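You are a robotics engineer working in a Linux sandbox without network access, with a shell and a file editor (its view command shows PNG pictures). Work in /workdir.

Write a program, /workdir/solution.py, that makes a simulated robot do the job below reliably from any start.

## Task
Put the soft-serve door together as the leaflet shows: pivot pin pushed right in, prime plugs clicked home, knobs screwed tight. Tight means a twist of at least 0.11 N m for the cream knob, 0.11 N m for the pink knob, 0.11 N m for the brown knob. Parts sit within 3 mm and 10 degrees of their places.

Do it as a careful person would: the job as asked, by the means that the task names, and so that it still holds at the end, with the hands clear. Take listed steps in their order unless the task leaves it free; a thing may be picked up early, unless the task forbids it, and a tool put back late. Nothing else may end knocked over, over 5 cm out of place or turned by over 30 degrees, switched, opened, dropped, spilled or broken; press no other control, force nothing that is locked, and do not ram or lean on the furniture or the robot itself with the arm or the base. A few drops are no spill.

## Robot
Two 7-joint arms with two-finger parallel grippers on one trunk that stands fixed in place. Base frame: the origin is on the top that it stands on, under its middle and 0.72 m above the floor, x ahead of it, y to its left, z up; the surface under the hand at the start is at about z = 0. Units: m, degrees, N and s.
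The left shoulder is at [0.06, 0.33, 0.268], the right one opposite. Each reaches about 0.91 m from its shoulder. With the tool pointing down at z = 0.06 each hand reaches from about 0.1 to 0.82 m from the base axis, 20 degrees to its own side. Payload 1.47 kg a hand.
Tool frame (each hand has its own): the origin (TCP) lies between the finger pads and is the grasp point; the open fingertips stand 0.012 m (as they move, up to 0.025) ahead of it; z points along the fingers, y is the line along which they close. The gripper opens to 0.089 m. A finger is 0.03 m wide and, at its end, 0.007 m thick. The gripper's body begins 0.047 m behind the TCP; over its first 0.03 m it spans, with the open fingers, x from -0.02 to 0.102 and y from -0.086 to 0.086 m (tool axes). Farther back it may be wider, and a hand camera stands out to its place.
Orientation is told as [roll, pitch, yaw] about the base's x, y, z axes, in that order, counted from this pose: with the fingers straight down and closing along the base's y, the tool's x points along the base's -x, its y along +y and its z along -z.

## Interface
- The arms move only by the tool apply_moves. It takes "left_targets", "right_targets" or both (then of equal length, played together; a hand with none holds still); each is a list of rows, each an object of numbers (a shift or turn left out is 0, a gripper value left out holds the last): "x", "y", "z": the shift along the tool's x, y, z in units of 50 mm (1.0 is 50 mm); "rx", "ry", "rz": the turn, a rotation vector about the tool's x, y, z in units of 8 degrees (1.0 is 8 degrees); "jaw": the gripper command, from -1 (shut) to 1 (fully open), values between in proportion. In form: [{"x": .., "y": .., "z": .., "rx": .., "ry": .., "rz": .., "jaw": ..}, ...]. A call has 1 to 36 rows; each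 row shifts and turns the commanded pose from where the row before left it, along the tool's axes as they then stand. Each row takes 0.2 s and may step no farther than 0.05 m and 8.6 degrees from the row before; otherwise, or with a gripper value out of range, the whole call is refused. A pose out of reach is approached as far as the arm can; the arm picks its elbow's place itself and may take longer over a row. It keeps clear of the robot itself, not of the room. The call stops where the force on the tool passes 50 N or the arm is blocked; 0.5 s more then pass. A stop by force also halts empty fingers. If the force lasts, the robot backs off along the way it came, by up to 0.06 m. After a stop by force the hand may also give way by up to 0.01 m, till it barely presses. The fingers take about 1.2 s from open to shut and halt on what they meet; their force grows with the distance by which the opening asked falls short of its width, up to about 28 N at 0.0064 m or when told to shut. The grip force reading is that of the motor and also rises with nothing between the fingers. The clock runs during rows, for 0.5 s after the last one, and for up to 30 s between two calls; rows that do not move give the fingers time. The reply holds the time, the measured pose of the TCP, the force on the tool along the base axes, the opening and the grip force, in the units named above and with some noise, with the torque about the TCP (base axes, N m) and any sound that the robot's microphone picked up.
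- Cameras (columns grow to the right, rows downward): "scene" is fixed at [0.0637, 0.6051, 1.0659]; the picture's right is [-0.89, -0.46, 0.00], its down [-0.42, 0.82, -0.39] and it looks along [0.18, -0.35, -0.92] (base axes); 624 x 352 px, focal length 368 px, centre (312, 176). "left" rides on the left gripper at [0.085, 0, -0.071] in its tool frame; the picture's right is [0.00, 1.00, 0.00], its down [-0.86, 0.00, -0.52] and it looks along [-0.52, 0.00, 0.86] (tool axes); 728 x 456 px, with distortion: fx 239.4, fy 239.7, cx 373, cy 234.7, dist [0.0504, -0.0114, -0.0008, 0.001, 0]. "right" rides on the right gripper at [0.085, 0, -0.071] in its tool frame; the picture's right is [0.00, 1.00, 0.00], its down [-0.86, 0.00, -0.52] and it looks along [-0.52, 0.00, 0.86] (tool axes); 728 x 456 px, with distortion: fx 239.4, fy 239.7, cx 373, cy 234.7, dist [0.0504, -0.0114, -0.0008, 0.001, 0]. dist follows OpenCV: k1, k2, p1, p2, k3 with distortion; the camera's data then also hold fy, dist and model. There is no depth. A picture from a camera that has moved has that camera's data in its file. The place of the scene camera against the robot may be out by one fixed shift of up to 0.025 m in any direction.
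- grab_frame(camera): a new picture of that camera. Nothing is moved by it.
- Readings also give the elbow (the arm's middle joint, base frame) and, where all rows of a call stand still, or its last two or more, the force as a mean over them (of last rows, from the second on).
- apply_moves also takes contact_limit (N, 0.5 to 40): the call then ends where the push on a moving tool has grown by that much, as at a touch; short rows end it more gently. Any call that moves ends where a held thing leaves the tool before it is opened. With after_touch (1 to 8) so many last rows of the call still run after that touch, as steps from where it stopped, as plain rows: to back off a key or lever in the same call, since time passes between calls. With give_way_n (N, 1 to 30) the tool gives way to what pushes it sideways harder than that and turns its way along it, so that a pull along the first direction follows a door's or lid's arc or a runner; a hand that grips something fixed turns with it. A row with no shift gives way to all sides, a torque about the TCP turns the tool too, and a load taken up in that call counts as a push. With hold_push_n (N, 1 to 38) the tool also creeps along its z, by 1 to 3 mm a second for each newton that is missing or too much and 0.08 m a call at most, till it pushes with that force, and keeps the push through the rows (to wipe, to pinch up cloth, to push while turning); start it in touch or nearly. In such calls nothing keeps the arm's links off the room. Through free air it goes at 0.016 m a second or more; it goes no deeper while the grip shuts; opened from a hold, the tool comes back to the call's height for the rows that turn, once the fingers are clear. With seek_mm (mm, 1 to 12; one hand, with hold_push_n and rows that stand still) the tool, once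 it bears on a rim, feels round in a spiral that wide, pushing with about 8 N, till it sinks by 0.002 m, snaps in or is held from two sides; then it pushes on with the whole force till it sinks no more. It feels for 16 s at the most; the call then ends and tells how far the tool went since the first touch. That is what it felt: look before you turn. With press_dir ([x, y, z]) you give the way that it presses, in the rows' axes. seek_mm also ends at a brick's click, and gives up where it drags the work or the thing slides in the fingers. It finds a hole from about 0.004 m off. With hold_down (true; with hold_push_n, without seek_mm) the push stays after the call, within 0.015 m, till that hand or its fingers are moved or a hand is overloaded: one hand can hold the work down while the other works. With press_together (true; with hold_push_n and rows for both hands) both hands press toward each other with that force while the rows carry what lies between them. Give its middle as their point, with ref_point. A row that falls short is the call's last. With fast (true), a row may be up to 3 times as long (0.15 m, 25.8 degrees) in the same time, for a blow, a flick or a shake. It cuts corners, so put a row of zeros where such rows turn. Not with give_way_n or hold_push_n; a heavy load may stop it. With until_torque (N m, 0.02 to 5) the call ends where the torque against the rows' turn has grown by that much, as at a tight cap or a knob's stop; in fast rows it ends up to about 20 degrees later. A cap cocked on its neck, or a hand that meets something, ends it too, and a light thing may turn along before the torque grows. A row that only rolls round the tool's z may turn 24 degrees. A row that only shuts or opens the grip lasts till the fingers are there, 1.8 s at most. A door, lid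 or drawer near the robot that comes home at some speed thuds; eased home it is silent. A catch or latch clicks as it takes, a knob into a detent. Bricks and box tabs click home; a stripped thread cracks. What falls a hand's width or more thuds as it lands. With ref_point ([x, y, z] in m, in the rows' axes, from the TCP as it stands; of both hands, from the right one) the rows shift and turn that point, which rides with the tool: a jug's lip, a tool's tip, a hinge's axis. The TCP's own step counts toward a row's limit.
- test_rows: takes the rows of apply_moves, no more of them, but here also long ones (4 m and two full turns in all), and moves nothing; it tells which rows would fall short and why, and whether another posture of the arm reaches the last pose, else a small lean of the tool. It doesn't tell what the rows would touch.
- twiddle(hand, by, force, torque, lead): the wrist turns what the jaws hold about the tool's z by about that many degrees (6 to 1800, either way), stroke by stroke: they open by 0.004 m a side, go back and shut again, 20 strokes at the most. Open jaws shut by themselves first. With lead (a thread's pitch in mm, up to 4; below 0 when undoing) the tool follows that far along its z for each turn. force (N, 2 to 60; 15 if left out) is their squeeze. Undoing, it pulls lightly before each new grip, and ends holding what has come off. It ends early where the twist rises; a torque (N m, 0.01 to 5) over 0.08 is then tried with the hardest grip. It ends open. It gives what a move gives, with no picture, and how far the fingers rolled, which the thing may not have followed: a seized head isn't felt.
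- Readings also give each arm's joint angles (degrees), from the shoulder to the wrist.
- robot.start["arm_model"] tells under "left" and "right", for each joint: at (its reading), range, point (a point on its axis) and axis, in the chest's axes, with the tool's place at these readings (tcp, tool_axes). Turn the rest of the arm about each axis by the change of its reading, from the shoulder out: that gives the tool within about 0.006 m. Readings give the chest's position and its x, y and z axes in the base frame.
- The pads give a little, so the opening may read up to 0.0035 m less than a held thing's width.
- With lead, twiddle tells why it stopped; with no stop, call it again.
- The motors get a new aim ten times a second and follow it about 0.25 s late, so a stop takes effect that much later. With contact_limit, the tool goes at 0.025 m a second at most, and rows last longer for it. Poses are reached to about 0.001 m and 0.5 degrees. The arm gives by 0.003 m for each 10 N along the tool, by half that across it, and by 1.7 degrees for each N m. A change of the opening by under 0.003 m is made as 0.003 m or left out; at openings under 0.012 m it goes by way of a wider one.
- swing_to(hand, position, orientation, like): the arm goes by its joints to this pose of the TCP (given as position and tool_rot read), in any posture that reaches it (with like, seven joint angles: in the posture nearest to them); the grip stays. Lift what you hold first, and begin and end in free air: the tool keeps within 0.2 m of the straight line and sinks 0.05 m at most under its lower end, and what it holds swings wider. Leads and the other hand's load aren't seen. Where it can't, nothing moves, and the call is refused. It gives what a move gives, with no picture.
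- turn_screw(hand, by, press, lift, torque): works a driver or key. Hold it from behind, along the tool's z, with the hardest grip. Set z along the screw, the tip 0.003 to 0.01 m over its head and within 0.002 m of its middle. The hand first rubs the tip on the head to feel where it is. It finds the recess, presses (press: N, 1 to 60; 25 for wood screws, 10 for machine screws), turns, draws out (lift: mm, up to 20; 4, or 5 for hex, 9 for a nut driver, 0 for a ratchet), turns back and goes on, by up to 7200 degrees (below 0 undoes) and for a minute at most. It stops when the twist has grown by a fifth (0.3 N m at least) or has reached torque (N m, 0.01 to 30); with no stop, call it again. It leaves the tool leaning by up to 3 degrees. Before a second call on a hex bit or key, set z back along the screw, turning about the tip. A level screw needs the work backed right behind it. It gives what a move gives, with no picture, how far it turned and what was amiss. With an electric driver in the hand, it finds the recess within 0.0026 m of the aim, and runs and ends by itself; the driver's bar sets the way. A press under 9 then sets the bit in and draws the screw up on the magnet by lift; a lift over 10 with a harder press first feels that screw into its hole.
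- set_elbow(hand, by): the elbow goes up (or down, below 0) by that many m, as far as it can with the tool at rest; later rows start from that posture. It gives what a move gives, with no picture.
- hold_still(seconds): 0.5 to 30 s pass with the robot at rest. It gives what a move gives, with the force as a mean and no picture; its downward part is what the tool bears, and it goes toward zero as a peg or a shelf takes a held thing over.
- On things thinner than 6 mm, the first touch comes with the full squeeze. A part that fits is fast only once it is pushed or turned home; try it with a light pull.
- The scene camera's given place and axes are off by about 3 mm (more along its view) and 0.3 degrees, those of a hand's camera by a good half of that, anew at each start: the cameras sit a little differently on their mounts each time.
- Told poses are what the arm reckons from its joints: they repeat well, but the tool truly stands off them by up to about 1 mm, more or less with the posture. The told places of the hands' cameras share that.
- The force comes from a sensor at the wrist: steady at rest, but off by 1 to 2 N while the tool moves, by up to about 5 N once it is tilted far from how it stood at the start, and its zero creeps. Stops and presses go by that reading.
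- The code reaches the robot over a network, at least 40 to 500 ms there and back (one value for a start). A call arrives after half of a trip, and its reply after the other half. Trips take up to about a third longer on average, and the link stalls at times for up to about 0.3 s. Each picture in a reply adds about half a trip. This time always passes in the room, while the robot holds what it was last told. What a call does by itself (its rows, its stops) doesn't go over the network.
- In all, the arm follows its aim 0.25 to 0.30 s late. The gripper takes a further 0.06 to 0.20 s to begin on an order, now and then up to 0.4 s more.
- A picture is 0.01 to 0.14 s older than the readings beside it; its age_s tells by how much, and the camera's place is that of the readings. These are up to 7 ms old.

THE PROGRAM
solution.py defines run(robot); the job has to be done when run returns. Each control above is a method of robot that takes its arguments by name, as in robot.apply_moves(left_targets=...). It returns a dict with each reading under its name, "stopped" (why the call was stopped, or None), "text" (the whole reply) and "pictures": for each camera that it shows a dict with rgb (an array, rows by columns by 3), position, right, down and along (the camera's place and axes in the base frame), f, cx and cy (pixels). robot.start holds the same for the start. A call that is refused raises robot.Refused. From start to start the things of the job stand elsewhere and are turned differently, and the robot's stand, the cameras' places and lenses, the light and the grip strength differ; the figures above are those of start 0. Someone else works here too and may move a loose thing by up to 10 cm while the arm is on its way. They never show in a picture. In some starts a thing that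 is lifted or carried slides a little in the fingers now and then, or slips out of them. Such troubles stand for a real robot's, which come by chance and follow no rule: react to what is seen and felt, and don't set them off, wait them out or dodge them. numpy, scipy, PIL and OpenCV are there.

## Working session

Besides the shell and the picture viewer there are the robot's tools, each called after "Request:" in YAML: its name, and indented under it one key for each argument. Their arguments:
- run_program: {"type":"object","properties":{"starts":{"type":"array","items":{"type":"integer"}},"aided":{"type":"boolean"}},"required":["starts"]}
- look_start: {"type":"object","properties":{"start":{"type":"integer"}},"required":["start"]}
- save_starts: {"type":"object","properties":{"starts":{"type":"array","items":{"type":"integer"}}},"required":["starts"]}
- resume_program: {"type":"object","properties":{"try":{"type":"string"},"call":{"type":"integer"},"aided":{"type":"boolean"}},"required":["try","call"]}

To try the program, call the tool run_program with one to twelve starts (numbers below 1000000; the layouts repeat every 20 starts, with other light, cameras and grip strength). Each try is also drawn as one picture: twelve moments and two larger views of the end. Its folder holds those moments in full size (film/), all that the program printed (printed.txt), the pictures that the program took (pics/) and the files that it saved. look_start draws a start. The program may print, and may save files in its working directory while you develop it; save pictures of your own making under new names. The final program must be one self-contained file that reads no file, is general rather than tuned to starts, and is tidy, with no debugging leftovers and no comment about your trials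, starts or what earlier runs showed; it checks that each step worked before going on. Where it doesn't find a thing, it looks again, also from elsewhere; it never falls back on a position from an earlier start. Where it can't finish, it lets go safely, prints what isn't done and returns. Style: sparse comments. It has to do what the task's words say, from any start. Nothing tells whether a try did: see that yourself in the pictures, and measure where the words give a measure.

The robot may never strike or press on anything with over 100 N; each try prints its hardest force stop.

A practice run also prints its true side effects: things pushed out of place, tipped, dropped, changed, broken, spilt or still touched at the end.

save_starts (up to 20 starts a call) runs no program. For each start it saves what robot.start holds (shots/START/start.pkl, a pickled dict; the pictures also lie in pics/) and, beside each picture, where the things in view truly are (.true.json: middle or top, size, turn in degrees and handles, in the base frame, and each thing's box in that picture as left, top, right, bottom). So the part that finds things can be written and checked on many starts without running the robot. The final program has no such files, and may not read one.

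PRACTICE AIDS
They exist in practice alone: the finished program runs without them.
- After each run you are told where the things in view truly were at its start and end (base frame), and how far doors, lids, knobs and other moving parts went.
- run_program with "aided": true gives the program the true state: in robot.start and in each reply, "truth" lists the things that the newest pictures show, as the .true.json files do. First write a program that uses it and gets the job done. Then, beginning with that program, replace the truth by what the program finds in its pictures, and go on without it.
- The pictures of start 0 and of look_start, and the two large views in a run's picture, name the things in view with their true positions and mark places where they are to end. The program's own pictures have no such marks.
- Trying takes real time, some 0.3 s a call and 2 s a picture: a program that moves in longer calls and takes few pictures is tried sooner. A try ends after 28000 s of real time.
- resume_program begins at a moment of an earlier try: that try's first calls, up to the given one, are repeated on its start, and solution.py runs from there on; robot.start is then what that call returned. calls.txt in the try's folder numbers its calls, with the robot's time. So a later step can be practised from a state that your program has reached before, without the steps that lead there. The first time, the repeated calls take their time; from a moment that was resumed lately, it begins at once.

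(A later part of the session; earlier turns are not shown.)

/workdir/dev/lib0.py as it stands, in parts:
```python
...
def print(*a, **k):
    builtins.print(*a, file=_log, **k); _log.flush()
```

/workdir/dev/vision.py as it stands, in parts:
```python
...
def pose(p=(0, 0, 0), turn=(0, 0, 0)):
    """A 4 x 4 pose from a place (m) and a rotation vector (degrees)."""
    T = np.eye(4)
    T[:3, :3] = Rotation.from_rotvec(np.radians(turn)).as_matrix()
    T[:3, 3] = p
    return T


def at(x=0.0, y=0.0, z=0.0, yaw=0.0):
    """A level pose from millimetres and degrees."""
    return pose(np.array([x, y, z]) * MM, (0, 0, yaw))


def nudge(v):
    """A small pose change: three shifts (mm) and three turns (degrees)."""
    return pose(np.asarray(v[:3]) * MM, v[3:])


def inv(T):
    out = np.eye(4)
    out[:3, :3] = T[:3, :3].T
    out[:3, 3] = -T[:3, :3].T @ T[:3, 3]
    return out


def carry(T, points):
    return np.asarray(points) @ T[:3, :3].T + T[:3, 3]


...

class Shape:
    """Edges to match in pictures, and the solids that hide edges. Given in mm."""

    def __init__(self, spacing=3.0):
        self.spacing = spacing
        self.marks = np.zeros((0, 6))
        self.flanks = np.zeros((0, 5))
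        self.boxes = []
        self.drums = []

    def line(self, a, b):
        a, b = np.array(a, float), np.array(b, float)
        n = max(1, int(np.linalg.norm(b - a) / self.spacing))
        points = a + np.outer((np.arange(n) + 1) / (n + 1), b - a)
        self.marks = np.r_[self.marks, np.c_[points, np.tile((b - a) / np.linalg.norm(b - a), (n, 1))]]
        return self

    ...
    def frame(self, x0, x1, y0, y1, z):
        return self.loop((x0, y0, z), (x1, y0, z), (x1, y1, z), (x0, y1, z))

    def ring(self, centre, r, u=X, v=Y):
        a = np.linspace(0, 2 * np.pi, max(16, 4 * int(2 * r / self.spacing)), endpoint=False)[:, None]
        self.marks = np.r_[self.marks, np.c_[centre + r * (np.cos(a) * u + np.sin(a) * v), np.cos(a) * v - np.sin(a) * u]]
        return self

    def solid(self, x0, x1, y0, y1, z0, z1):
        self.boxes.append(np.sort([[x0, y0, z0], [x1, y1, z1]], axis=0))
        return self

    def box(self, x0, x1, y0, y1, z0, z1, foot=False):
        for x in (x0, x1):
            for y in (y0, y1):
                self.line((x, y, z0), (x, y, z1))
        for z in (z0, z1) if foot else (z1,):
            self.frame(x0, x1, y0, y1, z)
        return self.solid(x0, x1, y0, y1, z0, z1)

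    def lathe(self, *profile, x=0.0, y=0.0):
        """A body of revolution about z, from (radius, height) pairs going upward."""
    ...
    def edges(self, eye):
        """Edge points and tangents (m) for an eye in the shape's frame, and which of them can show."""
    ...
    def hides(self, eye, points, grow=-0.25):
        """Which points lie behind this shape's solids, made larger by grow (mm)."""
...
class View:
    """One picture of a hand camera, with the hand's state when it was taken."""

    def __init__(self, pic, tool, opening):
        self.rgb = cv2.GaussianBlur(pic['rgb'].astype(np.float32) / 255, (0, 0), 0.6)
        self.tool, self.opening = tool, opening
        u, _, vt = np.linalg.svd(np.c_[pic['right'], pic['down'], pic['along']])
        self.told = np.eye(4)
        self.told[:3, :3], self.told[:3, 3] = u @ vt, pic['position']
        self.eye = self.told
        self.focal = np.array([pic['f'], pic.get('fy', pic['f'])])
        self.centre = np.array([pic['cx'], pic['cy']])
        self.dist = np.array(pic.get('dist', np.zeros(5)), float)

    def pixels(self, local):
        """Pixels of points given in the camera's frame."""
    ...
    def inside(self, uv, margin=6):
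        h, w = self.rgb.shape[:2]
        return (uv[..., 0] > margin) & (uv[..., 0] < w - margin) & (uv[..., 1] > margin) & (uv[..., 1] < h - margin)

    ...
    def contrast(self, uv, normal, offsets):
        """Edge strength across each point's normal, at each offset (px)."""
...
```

```bash
cd /workdir; python3 - <<'E'
s=open('dev/vision.py').read()
old=s[s.index("    def __init__(self, pic, tool, opening):"):s.index("        self.focal =")]
new='''    def __init__(self, pic, tcp, opening):
        self.rgb = cv2.GaussianBlur(pic['rgb'].astype(np.float32) / 255, (0, 0), 0.6)
        self.opening = opening
        u, _, vt = np.linalg.svd(np.c_[pic['right'], pic['down'], pic['along']])
        self.tool = pose(tcp)
        self.tool[:3, :3] = u @ vt @ MOUNT[:3, :3].T
        self.eye = self.tool @ MOUNT
'''
s=s.replace(old,new)
s=s.replace("class Shape:",'''MOUNT = at(85, 0, -71) @ pose(turn=(0, -31.2, 0)) @ at(yaw=90)


class Shape:''',1)
open('dev/vision.py','w').write(s)
E
cat > tmp/off.py <<'E'
# offline helpers: shape fitting with free parameters
import numpy as np, cv2, pickle, json, glob, re
from scipy.spatial.transform import Rotation
exec(open('/workdir/dev/vision.py').read())
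np.set_printoptions(precision=2,suppress=True,linewidth=170)
def recview(r):
    v=View(r['pic'],r['position'],r['opening']); v.raw=r['pic']['rgb']; v.side=r['side']; return v
def fileview(path,opening=0.0888):
    d=json.load(open(path+'.json')); d['rgb']=cv2.imread(path+'.png')[...,::-1]
    v=View(d,(0,0,0),opening); v.tool[:3,3]=np.array(d['position'])-v.tool[:3,:3]@MOUNT[:3,3]; v.eye=v.tool@MOUNT
    v.raw=d['rgb']; v.side='left' if 'left' in path else 'right'; v.name=path; return v
def tip(w): return 12+np.sqrt(55**2-(w/2-8.9)**2)-42.04
def hand_block(w):
    w=w*1000; t=tip(w); s=Shape()
    for g in (-1,1):
        s.solid(-16,16,g*(w/2-1),g*(w/2+9),t-45,t+1); s.solid(-14,14,g*(w/2),g*(w/2+14),t-60,t-17); s.solid(-20,20,g*(w/2-8),g*90,-75,t-43)
    s.solid(-30,30,-90,90,-90,-49)
    return s
def build(terms):
    # terms: (view, eye, [(shape,T,match)])
    out=[]
    for v,eye,bodies in terms:
        for i,(sh,T,m) in enumerate(bodies):
            if not m: continue
            L=inv(eye)@T; P,t,ok=sh.edges(inv(L)[:3,3]); out.append((v,eye,bodies,T,L,P,t,ok))
    return out
def freefit(model,p,free,reach=(6,4,3,2,2,1.5),prior=None,minc=0.03,quiet=False):
    p=dict(p); p0=dict(p)
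    for R in reach:
        base=build(model(p)); sel=[]; res=[]; wt=[]; N=[]; U=[]
        for v,eye,bodies,T,L,P,t,ok in base:
            uv=v.pixels(carry(L,P)); ok=ok&v.inside(uv)&(carry(L,P)[:,2]>0.03)
            W=carry(T,P)
            for sh,T2,m in bodies:
                Ti=inv(T2); ok&=~sh.hides(carry(Ti,eye[:3,3]),carry(Ti,W))
            d=v.pixels(carry(L,P+t*1e-4))-uv; n=d[:,::-1]*(1,-1); ok&=np.linalg.norm(n,axis=1)>0.03; n/=np.linalg.norm(n,axis=1)[:,None]+1e-12
            i=np.nonzero(ok)[0]; sel.append(i); N.append(n[i]); U.append(uv[i])
            if not len(i): continue
            s=np.arange(-R-.5,R+.51,0.5); g=v.contrast(uv[i],n[i],s)
            pk=(g[:,1:-1]>=g[:,:-2])&(g[:,1:-1]>g[:,2:])
            sc=np.where(pk,np.sqrt(g[:,1:-1])*np.exp(-s[1:-1]**2/(2*(R*0.6)**2)),0); k=sc.argmax(1)+1; j=np.arange(len(i))
            a,b,c=g[j,k-1],g[j,k],g[j,k+1]; r=s[k]+0.25*(a-c)/np.minimum(a-2*b+c,-1e-9)*(sc.max(1)>0)
            res.append(r); wt.append(np.clip((b-minc)/0.08,0,1)*(sc.max(1)>0))
        r=np.concatenate(res); w=np.concatenate(wt); J=[]
        for k in free:
            q=dict(p); q[k]+=0.01
            b2=build(model(q))
            try: J.append(np.concatenate([((b[0].pixels(carry(b[4],b[5][i]))-u)*n).sum(1) if len(b[5])==len(b0[5]) else 1/0 for b,b0,i,n,u in zip(b2,base,sel,N,U)])/0.01)
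            except ZeroDivisionError:
                q[k]-=0.02; b2=build(model(q)); J.append(-np.concatenate([((b[0].pixels(carry(b[4],b[5][i]))-u)*n).sum(1) for b,i,n,u in zip(b2,sel,N,U)])/0.01)
        J=np.array(J).T; dx=np.zeros(len(free))
        pr=np.array([1/(prior or {}).get(k,3.0)**2 for k in free]); off=np.array([p[k]-p0[k] for k in free])
        for _ in range(8):
            e=r-J@dx; ww=w/(1+(e/(0.25*R))**2)*1.0
            H=J.T@(J*ww[:,None])+np.diag(pr); dx=np.linalg.solve(H,J.T@(ww*r)-pr*off)
        for k,d in zip(free,dx): p[k]+=d
    e=r-J@dx; sd=np.sqrt(np.diag(np.linalg.inv(H)))
    if not quiet:
        print('n',len(r),'used',round(w.sum()),'mad',round(np.median(np.abs(e[w>0.5])),3))
        print(' '.join(f'{k}={p[k]:.2f}'+(f'(±{s:.1f})' if s>0.15 else '') for k,s in zip(free,sd)))
    return p
def draw(terms,idx,scale=2,crop=None,gamma=1):
    ims=[]
    for k in idx:
        v,eye,bodies=terms[k]; im=cv2.resize(np.ascontiguousarray((255*(v.raw[...,::-1]/255)**gamma).astype('uint8')),None,fx=scale,fy=scale,interpolation=cv2.INTER_CUBIC); pts=[]
        for _,_,_,T,L,P,t,ok in build([terms[k]]):
            uv=v.pixels(carry(L,P)); ok=ok&v.inside(uv); W=carry(T,P)
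            for sh,T2,m in bodies:
                Ti=inv(T2); ok&=~sh.hides(carry(Ti,eye[:3,3]),carry(Ti,W))
            pts+=list(uv[ok])
        for u in pts: cv2.circle(im,tuple(np.round(((u+0.5)*scale-0.5)*16).astype(int)),14,(255,0,255),-1,cv2.LINE_AA,4)
        if crop is not None:
            w,h=crop; c=((np.min(pts,0)+np.max(pts,0))/2*scale).astype(int)
            x=int(np.clip(c[0]-w//2,0,im.shape[1]-w)); y=int(np.clip(c[1]-h//2,0,im.shape[0]-h)); im=im[y:y+h,x:x+w]
        ims.append(im[::-1,::-1])
    return ims
def sheet(ims,cols,path='/workdir/tmp/a.png'):
    ims=list(ims)
    while len(ims)%cols: ims.append(ims[0]*0)
    cv2.imwrite(path,np.vstack([np.hstack(ims[i:i+cols]) for i in range(0,len(ims),cols)]))
def calof(p,pre): return nudge([p[pre+k] for k in 'xyzabc'])
E
cat > tmp/door.py <<'E'
exec(open('tmp/off.py').read())
P='runs/006_start0/pics/'
V=[fileview(P+n) for n in '052_right 056_right 060_right 064_right 068_right 072_right 077_right 080_right 143_left 146_left 150_left 153_left 156_left'.split()]
V+=[fileview('runs/005_start0/pics/'+f[-12:-4]) for f in sorted(glob.glob('runs/005_start0/pics/*left.png'))[1:8]]
def door(p):
    s=Shape(3); g=type('o',(),p)
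    s.box(g.bx0,g.bx1,-g.by,g.by,65,g.top)
    for y in (-g.pitch,0,g.pitch): s.ring((0,y,g.top),g.cr)
    for q in (-1,1):
        s.ring((g.hx,q*g.hy,g.hz),g.hr)
        s.box(g.lx0,g.lx1,q*g.gap,q*(g.pitch-g.gap),g.lz0,g.lz1)
        s.box(g.lx0,g.lx1,q*(g.pitch+g.gap),q*g.ly,g.lz0,g.lz1)
        for y in (g.gap,g.pitch-g.gap,g.pitch+g.gap,g.ly): s.ring((g.px,q*y,g.pz),g.pr,X,Z)
        s.box(g.cx0,g.cx1,q*g.cy0,q*g.cy1,g.cz0,g.cz1)
        s.frame(g.sx0,g.sx1,q*g.sy0,q*g.sy1,g.cz1)
    s.box(g.lx0,g.lx1,-g.ly,g.ly,g.lzb,g.lz0,True)
    s.solid(22,32,-130,130,20,117)
    return s
p=dict(dx=236.5,dy=250.5,dyaw=0,top=120,bx0=-22,bx1=21,by=122,pitch=55.5,cr=19,hx=1,hy=103,hz=120,hr=5.5,lx0=-45,lx1=-22,gap=9,ly=80,lz0=136,lz1=155,lzb=112,px=-33,pz=146,pr=4.2,
 cx0=37,cx1=48,cy0=25,cy1=88,cz0=114,cz1=127,sx0=40.5,sx1=44.5,sy0=30,sy1=83)
for s in 'LR':
    for k in 'xyzabc': p[s+k]=0
for k in 'xyz': p['o'+k]=0
def model(p):
    d=door(p)
    return [(v,v.eye@calof(p,v.side[0].upper()),[(d,at(p['dx']+p['ox']*(v.side=='left'),p['dy']+p['oy']*(v.side=='left'),p['oz']*(v.side=='left'),p['dyaw']),1),(hand_block(v.opening),v.tool,0)]) for v in V]
cal=[s+k for s in 'LR' for k in 'xyzabc']; prior={s+k:(1.7 if k in 'xyz' else 0.17) for s in 'LR' for k in 'xyzabc'}; prior.update(ox=.7,oy=.7,oz=.7)
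p=freefit(model,p,['dx','dy','dyaw','top','lz1','cz1','ly','by']+cal,reach=(8,6,4),prior=prior)
p=freefit(model,p,list(p),prior=prior)
pickle.dump(p,open('tmp/door.pkl','wb'))
sheet(draw(model(p),[0,3,5,6,10,12],2,(900,520)),2)
E
python3 tmp/door.py
```

```text
n 15618 used 11857 mad 0.883
dx=236.32 dy=250.46 dyaw=-0.17 top=122.31 lz1=156.34 cz1=129.35 ly=78.27 by=120.46 Lx=0.70 Ly=-0.72 Lz=-0.95 La=0.10 Lb=-0.16 Lc=0.04 Rx=1.04 Ry=0.55 Rz=-0.62 Ra=0.18 Rb=-0.02 Rc=0.19
n 15626 used 11530 mad 0.319
dx=236.71 dy=250.76 dyaw=-0.13 top=124.89 bx0=-21.51 bx1=21.34 by=119.95 pitch=54.93 cr=17.59 hx=1.00(±3.0) hy=103.00(±3.0) hz=120.00(±3.0) hr=5.50(±3.0) lx0=-46.60 lx1=-21.63 gap=8.80 ly=78.07 lz0=139.67 lz1=158.05 lzb=111.82(±0.2) px=-32.37 pz=148.76 pr=3.26 cx0=35.36 cx1=49.46 cy0=23.97 cy1=85.90 cz0=114.00(±3.0) cz1=133.80 sx0=40.55 sx1=44.14 sy0=29.65(±0.2) sy1=80.08(±0.2) Lx=0.52 Ly=-0.78 Lz=-1.19(±0.2) La=-0.02 Lb=-0.09 Lc=-0.08 Rx=0.11 Ry=1.46 Rz=-1.91 Ra=-0.00 Rb=0.16 Rc=0.03 ox=-0.91 oy=-0.35 oz=-1.33
```

View /workdir/tmp/a.png

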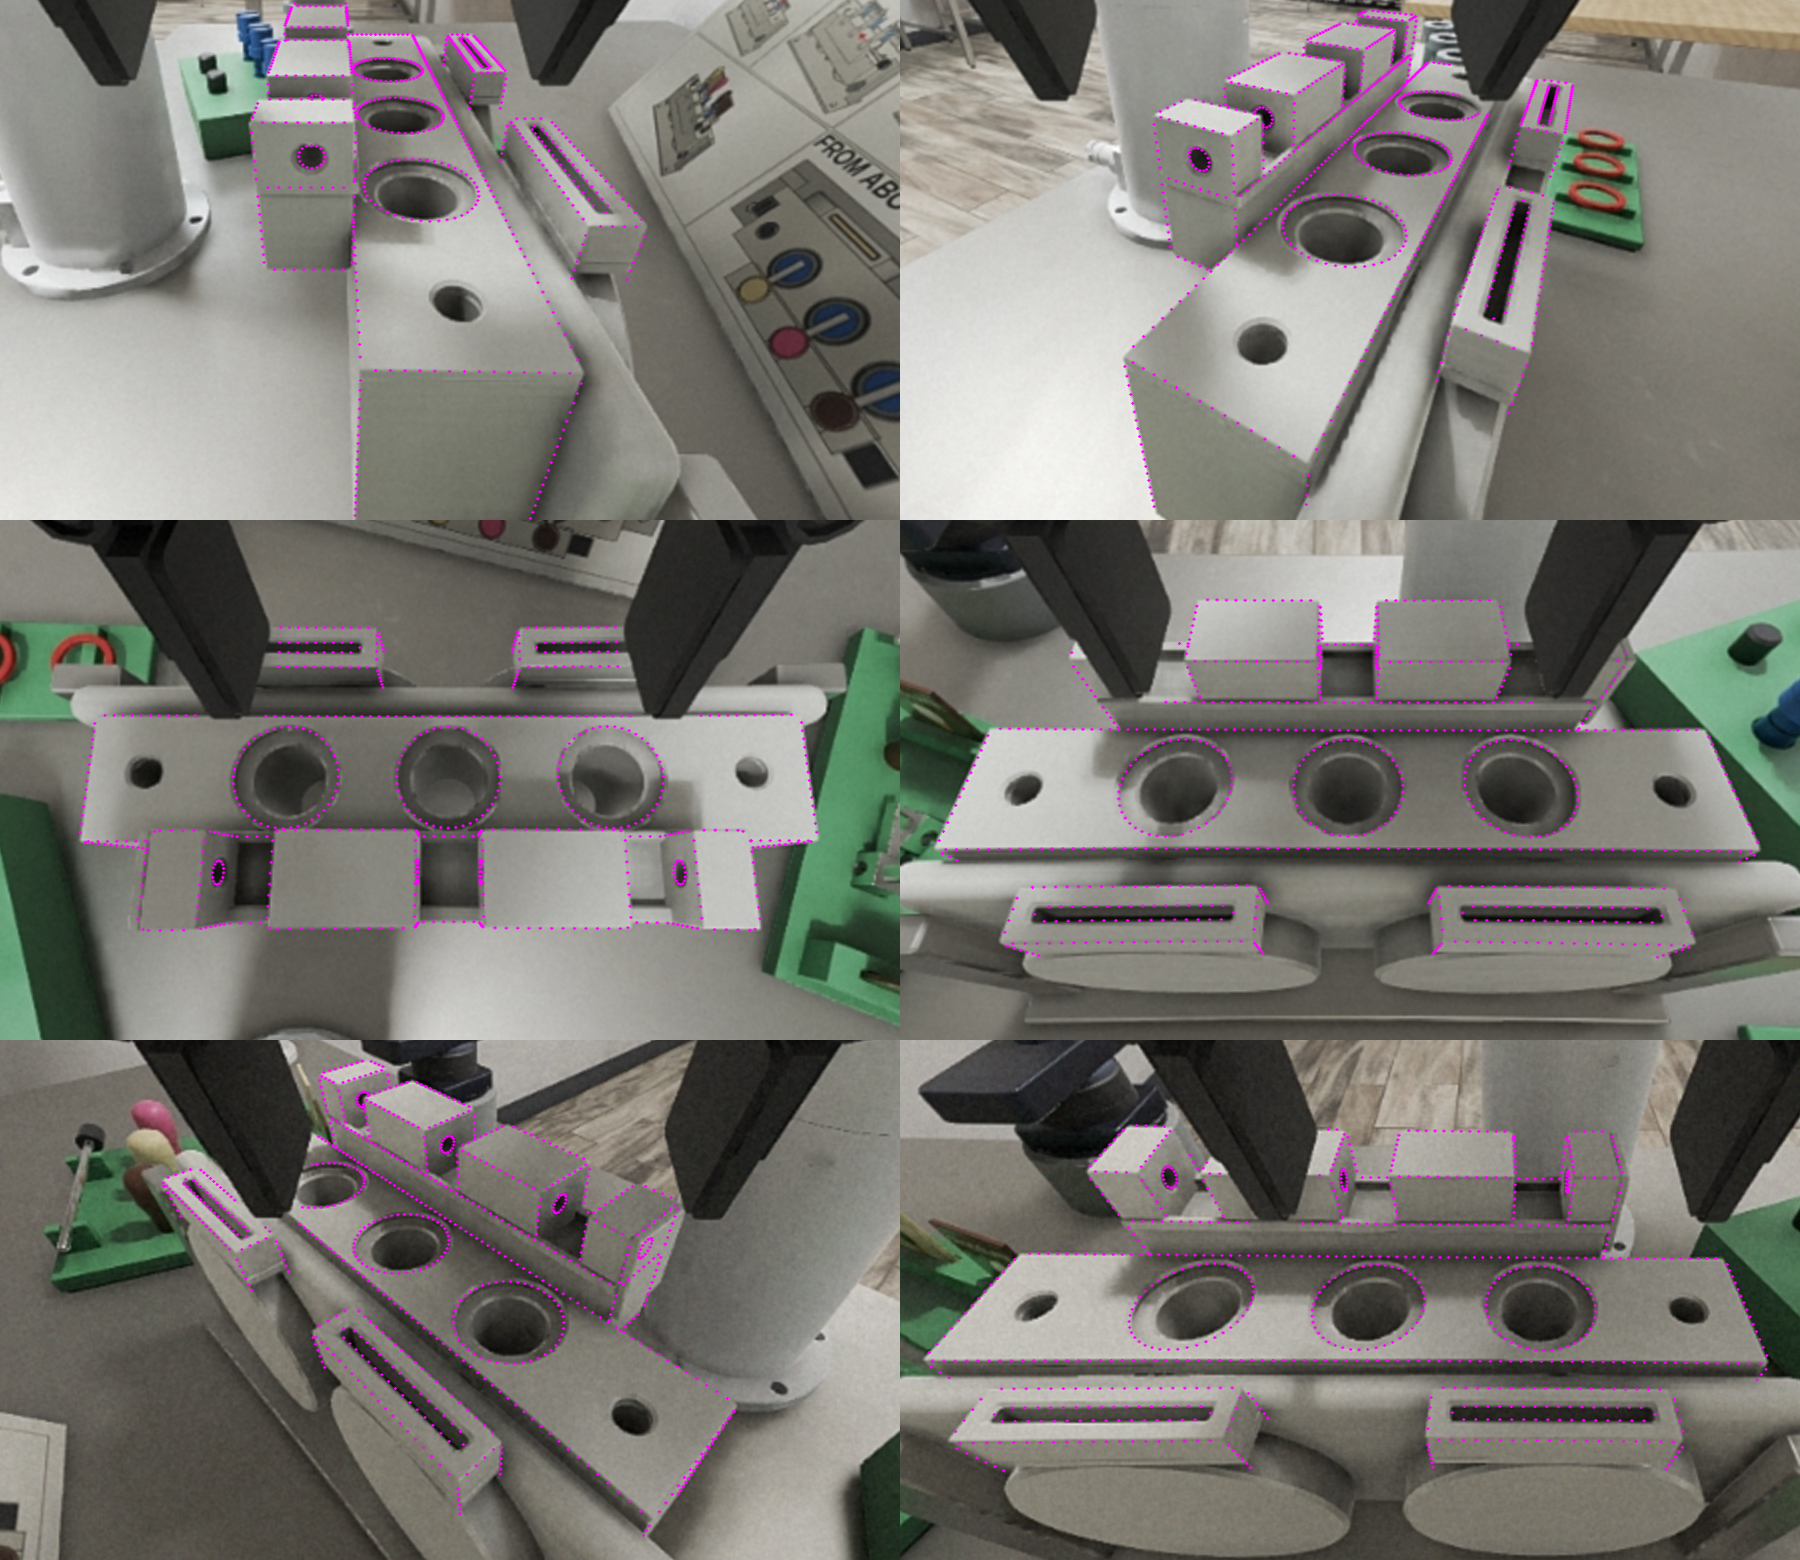

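```bash
cd /workdir; cat > tmp/door2.py <<'E'
src=open('tmp/door.py').read()
exec(src[:src.index("p=freefit")])
p=pickle.load(open('tmp/door.pkl','rb'))
def door(p):
    s=Shape(3); g=type('o',(),p)
    s.frame(g.bx0,g.bx1,-g.by,g.by,g.top); s.solid(g.bx0,g.bx1,-g.by,g.by,65,116)
    for y in (-g.pitch,0,g.pitch): s.ring((g.ox2,y,g.top),g.cr); s.ring((g.ox2,y,g.iz),g.ir)
    for q in (-1,1):
        s.ring((g.hx,q*g.hy,g.hz),g.hr)
        s.box(g.lx0,g.lx1,q*g.gap,q*(g.pitch-g.gap),g.lz0,g.lz1)
        s.box(g.lx0,g.lx1,q*(g.pitch+g.gap),q*g.ly,g.lz0,g.lz1)
        for y in (g.gap,g.pitch-g.gap,g.pitch+g.gap,g.ly): s.ring((g.px,q*y,g.pz),g.pr,X,Z)
        s.box(g.cx0,g.cx1,q*g.cy0,q*g.cy1,g.cz0,g.cz1,True)
        s.frame(g.sx0,g.sx1,q*g.sy0,q*g.sy1,g.cz1)
    s.box(g.lx0,g.lx2,-g.ly,g.ly,g.lzb,g.lz0,True)
    s.solid(22,32,-130,130,20,117)
    return s
p.update(hz=124,hy=101,hx=1,hr=5,iz=120,ir=12.3,cz0=119,lx2=-22,cr=18.5,ox2=0,sx0=40,sx1=45)
for k in 'xyz': prior['o'+k]=0.7
p=freefit(model,p,[k for k in p if k!='ox2'],prior=prior,reach=(4,3,2,2,1.5,1.5))
pickle.dump(p,open('tmp/door2.pkl','wb'))
T=model(p)
v=V[5]; v2=V[6]
def rect(k,o,ex,ey,w,h,res):
    v,eye,b=T[k]; u,vv=np.meshgrid(np.arange(w)-w/2,h/2-np.arange(h))
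    Pw=carry(b[0][1],(np.array(o)+u[...,None]*res*np.array(ex)+vv[...,None]*res*np.array(ey)).reshape(-1,3)*MM)
    m=v.pixels(carry(inv(eye),Pw)).reshape(h,w,2).astype('float32')
    im=cv2.remap(np.ascontiguousarray(v.raw[...,::-1]),m,None,cv2.INTER_CUBIC); im=cv2.normalize(im,None,0,255,cv2.NORM_MINMAX); ov=im.copy()
    for j in range(-60,61,5):
        cv2.line(ov,(int(w/2+j/res),0),(int(w/2+j/res),h),(0,255,255) if j else (0,0,255)); cv2.line(ov,(0,int(h/2+j/res)),(w,int(h/2+j/res)),(0,255,255) if j else (0,0,255))
    return cv2.addWeighted(im,.85,ov,.15,0)
sheet([rect(5,(0,0,p['top']),-Y,X,440,440,.1),rect(4,(0,-55,p['top']),-Y,X,440,440,.1),rect(1,(p['px'],-p['ly'],p['pz']),X,Z,440,440,.07),rect(0,(p['px'],-p['ly'],p['pz']),X,Z,440,440,.07),
 rect(5,(p['px'],0,p['lz0']),-Y,X,440,440,.1),rect(4,(p['px'],-55,p['lz0']),-Y,X,440,440,.1),rect(11,(42.5,70,p['cz1']),-Y,X,440,440,.08),rect(4,(42.5,-70,p['cz1']),-Y,X,440,440,.08)],4)
E
python3 tmp/door2.py
```

```text
n 18176 used 13644 mad 0.304
dx=236.41 dy=250.65 dyaw=-0.05 top=124.76 bx0=-21.28 bx1=21.66 by=120.27 pitch=54.98 cr=17.51 hx=1.74 hy=101.97 hz=124.33 hr=5.05 lx0=-46.33 lx1=-21.32 gap=8.81 ly=78.01 lz0=138.89(±0.2) lz1=158.05 lzb=111.72(±0.2) px=-32.14 pz=148.70 pr=3.29 cx0=35.69 cx1=49.76 cy0=23.99 cy1=85.96 cz0=118.77 cz1=133.75 sx0=40.88 sx1=44.46 sy0=29.64(±0.2) sy1=80.13(±0.2) Lx=0.21 Ly=-0.67 Lz=-1.53 La=-0.02 Lb=-0.00 Lc=-0.13 Rx=-0.17 Ry=1.38 Rz=-1.93 Ra=-0.02 Rb=0.25 Rc=-0.03 ox=-0.90 oy=-0.27 oz=-1.10 iz=121.31 ir=11.98 lx2=-22.34
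```

View /workdir/tmp/a.png

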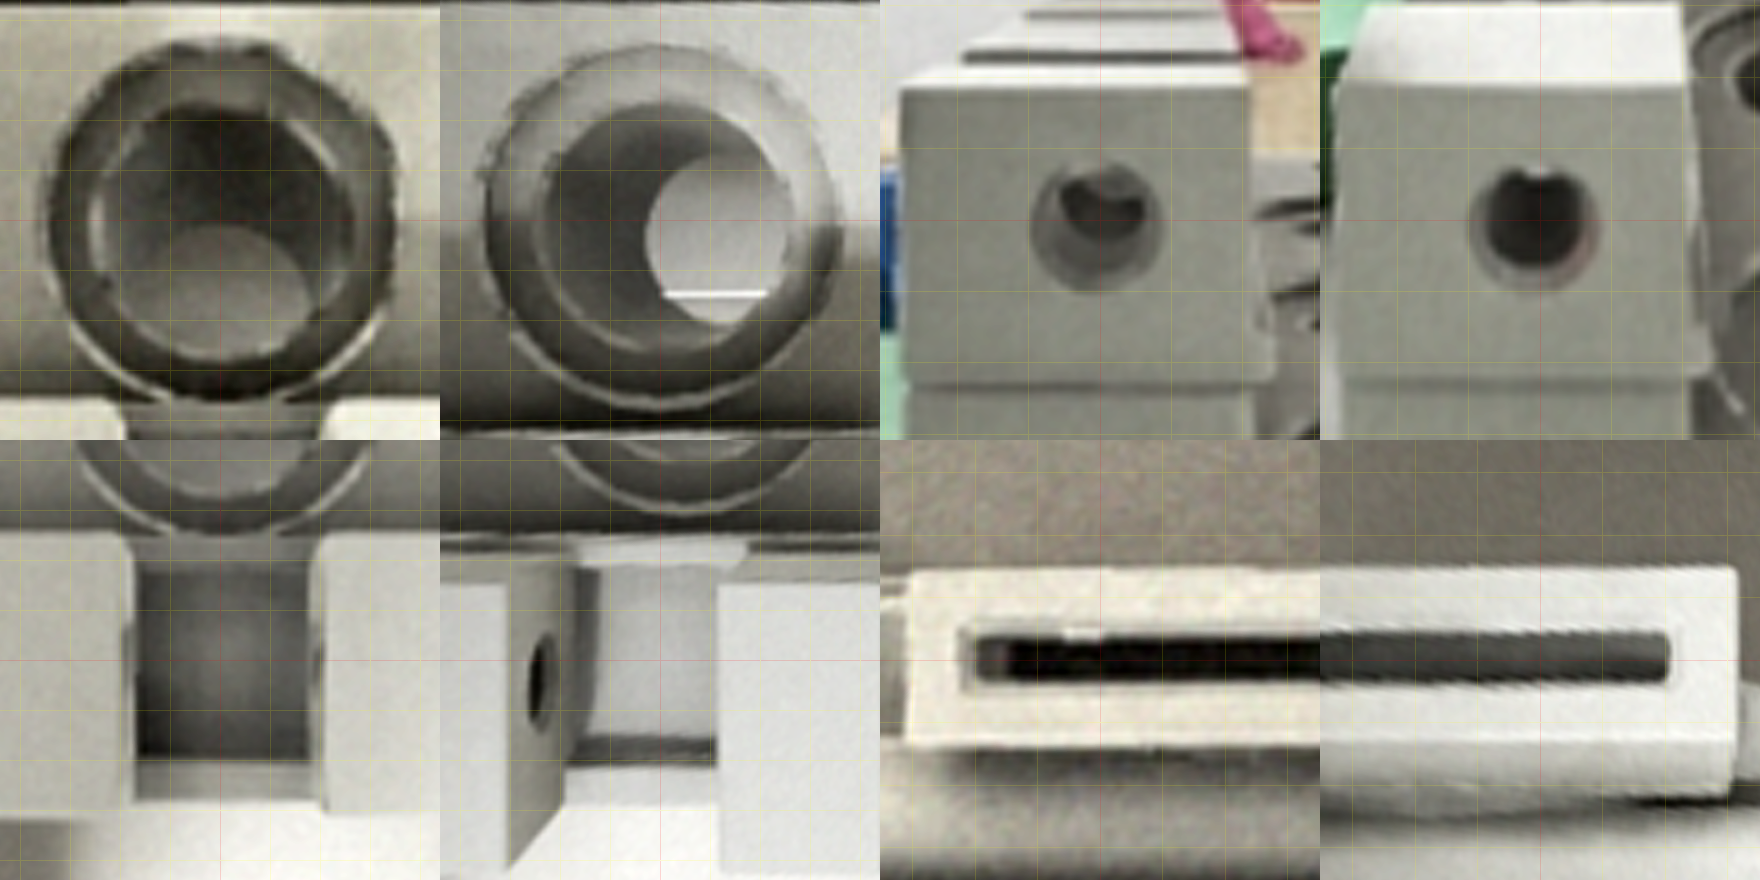

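```bash
cd /workdir
cat > tmp/racks.py <<'E'
exec(open('tmp/off.py').read())
P='runs/006_start0/pics/'
pd=pickle.load(open('tmp/door2.pkl','rb'))
cal={'left':calof(pd,'L'),'right':calof(pd,'R')}
def run(names,bodies,p,first,show,crop,out,dz):
    V=[fileview(P+n) for n in names]
    def model(p):
        g=type('o',(),p); T=at(g.X,g.Y,dz,g.yaw); b=[(s,T@t,1) for s,t in bodies(g)]
        return [(v,v.eye@cal[v.side],b+[(hand_block(v.opening),v.tool,0)]) for v in V]
    p=freefit(model,p,first,reach=(12,8,5),prior={k:6 for k in first})
    p=freefit(model,p,list(p),reach=(6,4,3,2,1.5))
    return p,draw(model(p),show,2,crop)
def vb(g):
    rack=Shape(6).box(g.x0,g.x1,-g.y,g.y,0,g.top,True)
    liner=Shape(4).lathe((g.lr,7),(g.lr,g.lz0),(g.fr,g.lz0),(g.fr,g.lz1)).ring((0,0,g.lz1),g.fr).ring((0,0,g.lz0),g.fr).ring((0,0,g.lz1),g.li)
    valve=Shape(3).lathe((g.vr0,7),(g.vr0,g.vz0),(g.vr,g.vz1),(g.vr,g.vs)).ring((0,0,g.vz2),g.vr); valve.lathe((g.vr,g.vs),(g.vr,g.vz2)); valve.drums.pop()
    for q in (-1,1): valve.line((-11,q*g.sw,g.vz2),(11,q*g.sw,g.vz2)); valve.line((-11,q*g.sw,g.vs),(11,q*g.sw,g.vs)); valve.solid(-9,9,q*g.sw,q*8,g.vs,g.vz2); valve.solid(-5,5,q*g.sw,q*11.5,g.vs,g.vz2)
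    plug=Shape(3).lathe((g.pr,g.top),(g.pr,g.pz)).ring((0,0,g.pz),g.pr2)
    return [(rack,at())]+[(liner,at(g.lx,y)) for y in (-55,0,55)]+[(valve,at(0,y)) for y in (-55,0,55)]+[(plug,at(g.px,y)) for y in (-g.py,g.py)]
p=dict(X=137,Y=530,yaw=21,x0=-75,x1=80,y=82,top=40,lx=55,lr=11.5,lz0=87,lz1=97,fr=17,li=9,vr0=8,vz0=52,vz1=58,vr=12.5,vz2=89,sw=3.5,vs=73,pr=9,pr2=8,pz=59,px=-50,py=28)
p,a=run([f'{i:03d}_left' for i in (88,91,95,98,102,105,110,113)],vb,p,['X','Y','yaw','x0','x1','y','top'],[0,4,7],(620,420),'',-0.34)
def sb(g):
    rack=Shape(6).box(-g.x,g.x,-g.y,g.y,0,g.top,True)
    for y in (-55,0,55): rack.box(-g.bx,g.bx,y-g.by,y+g.by,g.top,g.bz)
    ring=Shape(3).ring((0,0,g.z),g.r).ring((0,0,g.z),g.ri)
    return [(rack,at())]+[(ring,at(0,y)) for y in (-55,0,55)]
p=dict(X=326,Y=513,yaw=-1,x=30,y=85,top=8,bx=24,by=4,bz=19,z=21,r=17,ri=13)
p,b=run([f'{i:03d}_left' for i in (118,121,125,128,132,135,138)],sb,p,['X','Y','yaw','x','y','top'],[0,2,6],(620,420),'',-0.34)
def lb(g):
    rack=Shape(6).box(g.x0,g.x1,-g.y,g.y,0,g.top,True).box(g.cx-g.rw,g.cx+g.rw,-g.ry,g.ry,g.top,g.rz)
    lever=Shape(3).box(-g.bx,g.bx,-g.by,g.by,6,g.bz).lathe((g.sr,g.bz),(g.sr,g.sz),(g.tr,g.sz),(g.tr,g.tz)).ring((0,0,g.tz),g.tr).ring((0,0,g.sz),g.sr).box(g.bx,g.toe,-g.ty,g.ty,g.tz0,g.tz1)
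    knob=Shape(3).lathe((g.k0,15),(g.k1,22),(g.k2,28),(g.k3,36),(g.k4,44),(g.k5,51),(g.k6,56),(g.k7,60),(g.k8,62.5))
    pin=Shape(4).lathe((g.pr,g.p0),(g.pr,g.p1),(g.hr,g.p1),(g.hr,g.p2)).ring((0,0,g.p1),g.hr).ring((0,0,g.p2),g.hr).ring((0,0,g.p0),g.pr)
    card=Shape(4).box(-g.ct,g.ct,-g.cw,g.cw,20,g.cz)
    return [(rack,at())]+[(lever,at(0,y)) for y in (-55,0,55)]+[(knob,at(g.kx,y)) for y in (-55,0,55)]+[(card,at(g.cx,y)) for y in (-g.cy,g.cy)]+[(pin,at(g.px,0,g.pz)@pose(turn=(90,0,0)))]
p=dict(X=185.6,Y=-29.5,yaw=-21,x0=-70,x1=140,y=85,top=15,cx=-54.5,rw=9,ry=78,rz=32,bx=9,by=8,bz=24,sr=6,sz=66,tr=3.5,tz=77,toe=40,ty=3,tz0=18,tz1=25,kx=70,k0=9,k1=9,k2=8.5,k3=11,k4=12.5,k5=13,k6=12,k7=9.5,k8=5,
 pr=3,p0=-85,p1=71,p2=89,hr=9,ct=1.5,cw=25,cz=70,cy=40,px=125,pz=32)
p,c=run([f'{i:03d}_right' for i in (4,8,12,16,19,24,28,31,35,39,43,47)],lb,p,['X','Y','yaw','x0','x1','y','top','kx','px','cx'],[2,4,5,7,9,11],(620,420),'',0.76)
sheet(a+b+c,3)
E
python3 tmp/racks.py
```

```text
n 5268 used 4487 mad 0.649
X=136.86 Y=530.45 yaw=21.02 x0=-74.69 x1=84.70 y=84.63 top=40.73
n 5343 used 4362 mad 0.297
X=136.87 Y=530.34 yaw=20.98 x0=-74.64 x1=84.76 y=84.79 top=40.65 lx=55.00 lr=11.91 lz0=87.29 lz1=96.00 fr=16.80 li=9.09 vr0=9.04 vz0=53.36(±0.6) vz1=61.67(±0.5) vr=12.26 vz2=88.21 sw=4.26 vs=71.55(±0.2) pr=8.57 pr2=8.83 pz=56.41 px=-49.95 py=28.00
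n 2618 used 2402 mad 0.881
X=325.93 Y=513.42 yaw=-1.10 x=29.39 y=84.68 top=10.00
n 2579 used 2221 mad 0.409
X=326.11 Y=513.45 yaw=-1.14 x=29.48 y=84.66 top=10.10 bx=23.49 by=3.83 bz=18.27 z=21.87 r=17.00 ri=12.33
n 10349 used 8581 mad 0.871
X=186.63 Y=-29.01 yaw=-20.97 x0=-70.14 x1=139.68 y=89.97 top=14.36 kx=69.81 px=125.21 cx=-55.33Traceback (most recent call last):
  File "<string>", line 48, in freefit
ZeroDivisionError: division by zero

During handling of the above exception, another exception occurred:

Traceback (most recent call last):
  File "/workdir/tmp/racks.py", line 38, in <module>
    p,c=run([f'{i:03d}_right' for i in (4,8,12,16,19,24,28,31,35,39,43,47)],lb,p,['X','Y','yaw','x0','x1','y','top','kx','px','cx'],[2,4,5,7,9,11],(620,420),'',0.76)
        ~~~^^^^^^^^^^^^^^^^^^^^^^^^^^^^^^^^^^^^^^^^^^^^^^^^^^^^^^^^^^^^^^^^^^^^^^^^^^^^^^^^^^^^^^^^^^^^^^^^^^^^^^^^^^^^^^^^^^^^^^^^^^^^^^^^^^^^^^^^^^^^^^^^^^^^^^^^^^
  File "/workdir/tmp/racks.py", line 11, in run
    p=freefit(model,p,list(p),reach=(6,4,3,2,1.5))
  File "<string>", line 50, in freefit
IndexError: index 158 is out of bounds for axis 0 with size 158
```

View /workdir/tmp/a.png

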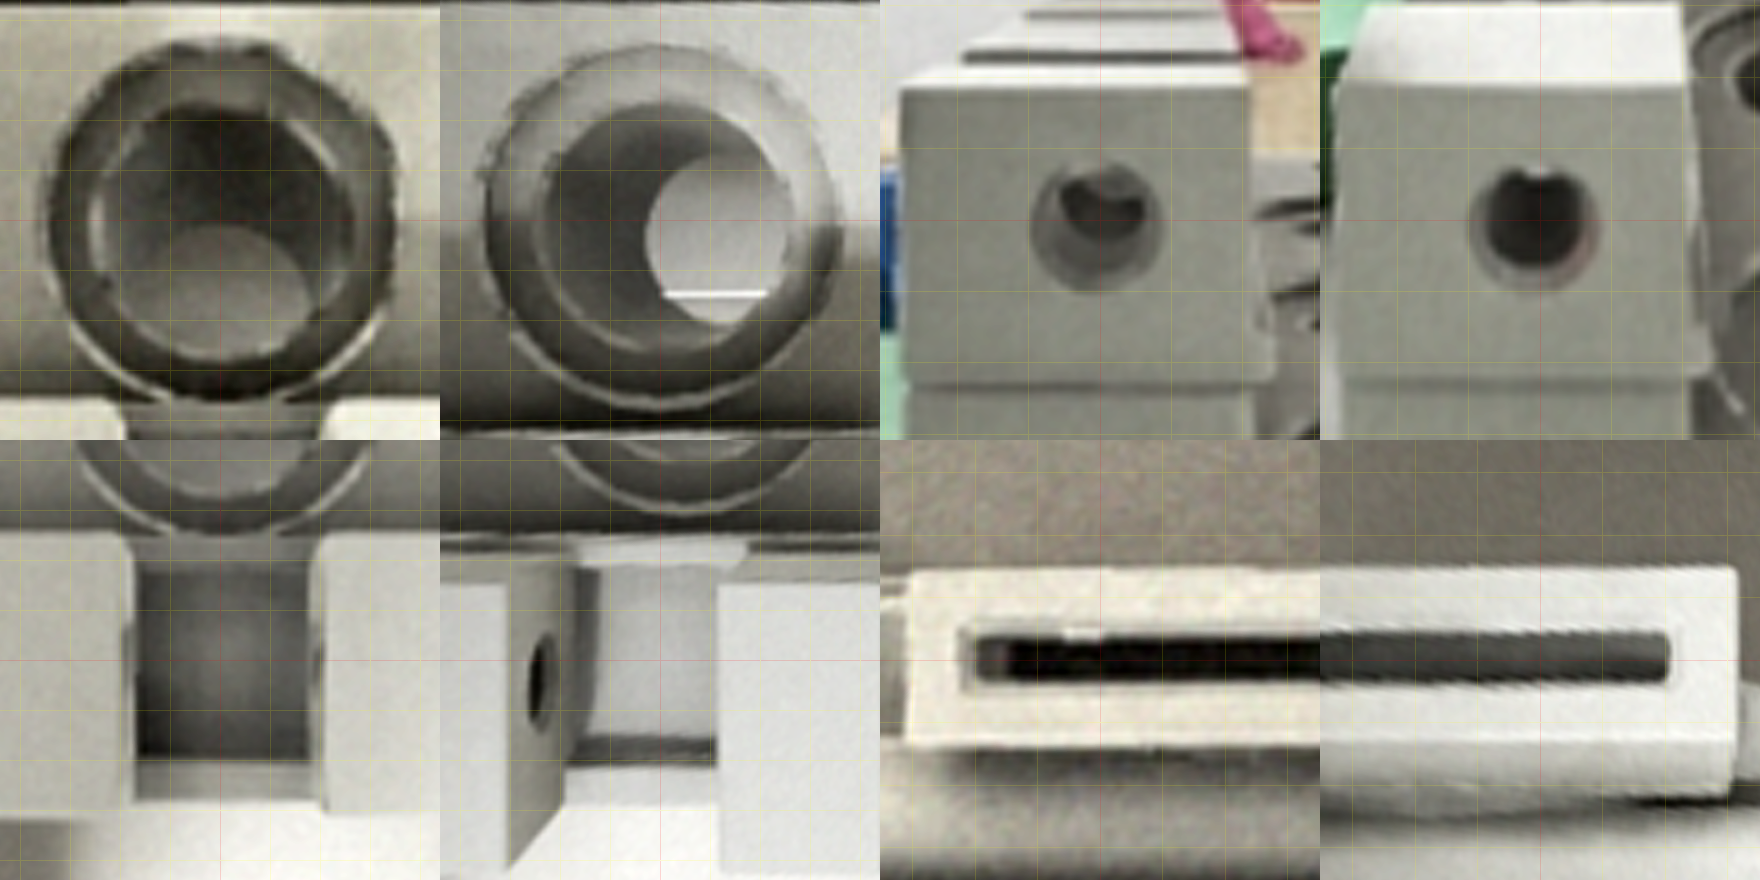

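```bash
cd /workdir; sed -i 's/^    p=dict(p); p0=dict(p)$/    p={k:v+(np.random.uniform(.02,.05) if k in free else 0) for k,v in p.items()}; p0=dict(p)/' tmp/off.py; sed -i "s/,'',-0.34)/,'',-1.3)/; s/,'',0.76)/,'',-0.2)/" tmp/racks.py; python3 tmp/racks.py 2>&1 | awk 'NR%4==0'
```

```text
X=136.86 Y=530.34 yaw=20.97 x0=-74.62 x1=84.72 y=84.80 top=41.62 lx=54.99 lr=11.89 lz0=88.24 lz1=96.96 fr=16.80 li=9.09 vr0=9.05 vz0=54.27(±0.6) vz1=62.67(±0.5) vr=12.26 vz2=89.16 sw=4.27 vs=72.50(±0.2) pr=8.57 pr2=8.83 pz=57.37 px=-49.95 py=28.00
X=326.05 Y=513.43 yaw=-1.17 x=29.49 y=84.67 top=11.01 bx=23.49 by=3.83 bz=19.20 z=20.87 r=17.23 ri=12.39
X=186.55 Y=-28.95 yaw=-20.97 x0=-70.09 x1=139.96 y=90.12 top=15.20 cx=-55.16 rw=10.04 ry=79.84 rz=34.77 bx=9.18 by=7.90 bz=26.77 sr=5.39 sz=66.38 tr=3.04 tz=76.24 toe=40.01 ty=3.10 tz0=18.03(±3.0) tz1=24.64 kx=69.95 k0=9.19(±0.2) k1=9.39 k2=9.27 k3=11.50 k4=13.04 k5=12.90 k6=12.98 k7=11.08(±0.2) k8=7.43(±0.5) pr=2.23 p0=-83.16(±0.3) p1=68.42 p2=89.13 hr=8.46 ct=1.42 cw=24.76 cz=73.14 cy=39.97 px=125.32 pz=33.43
```

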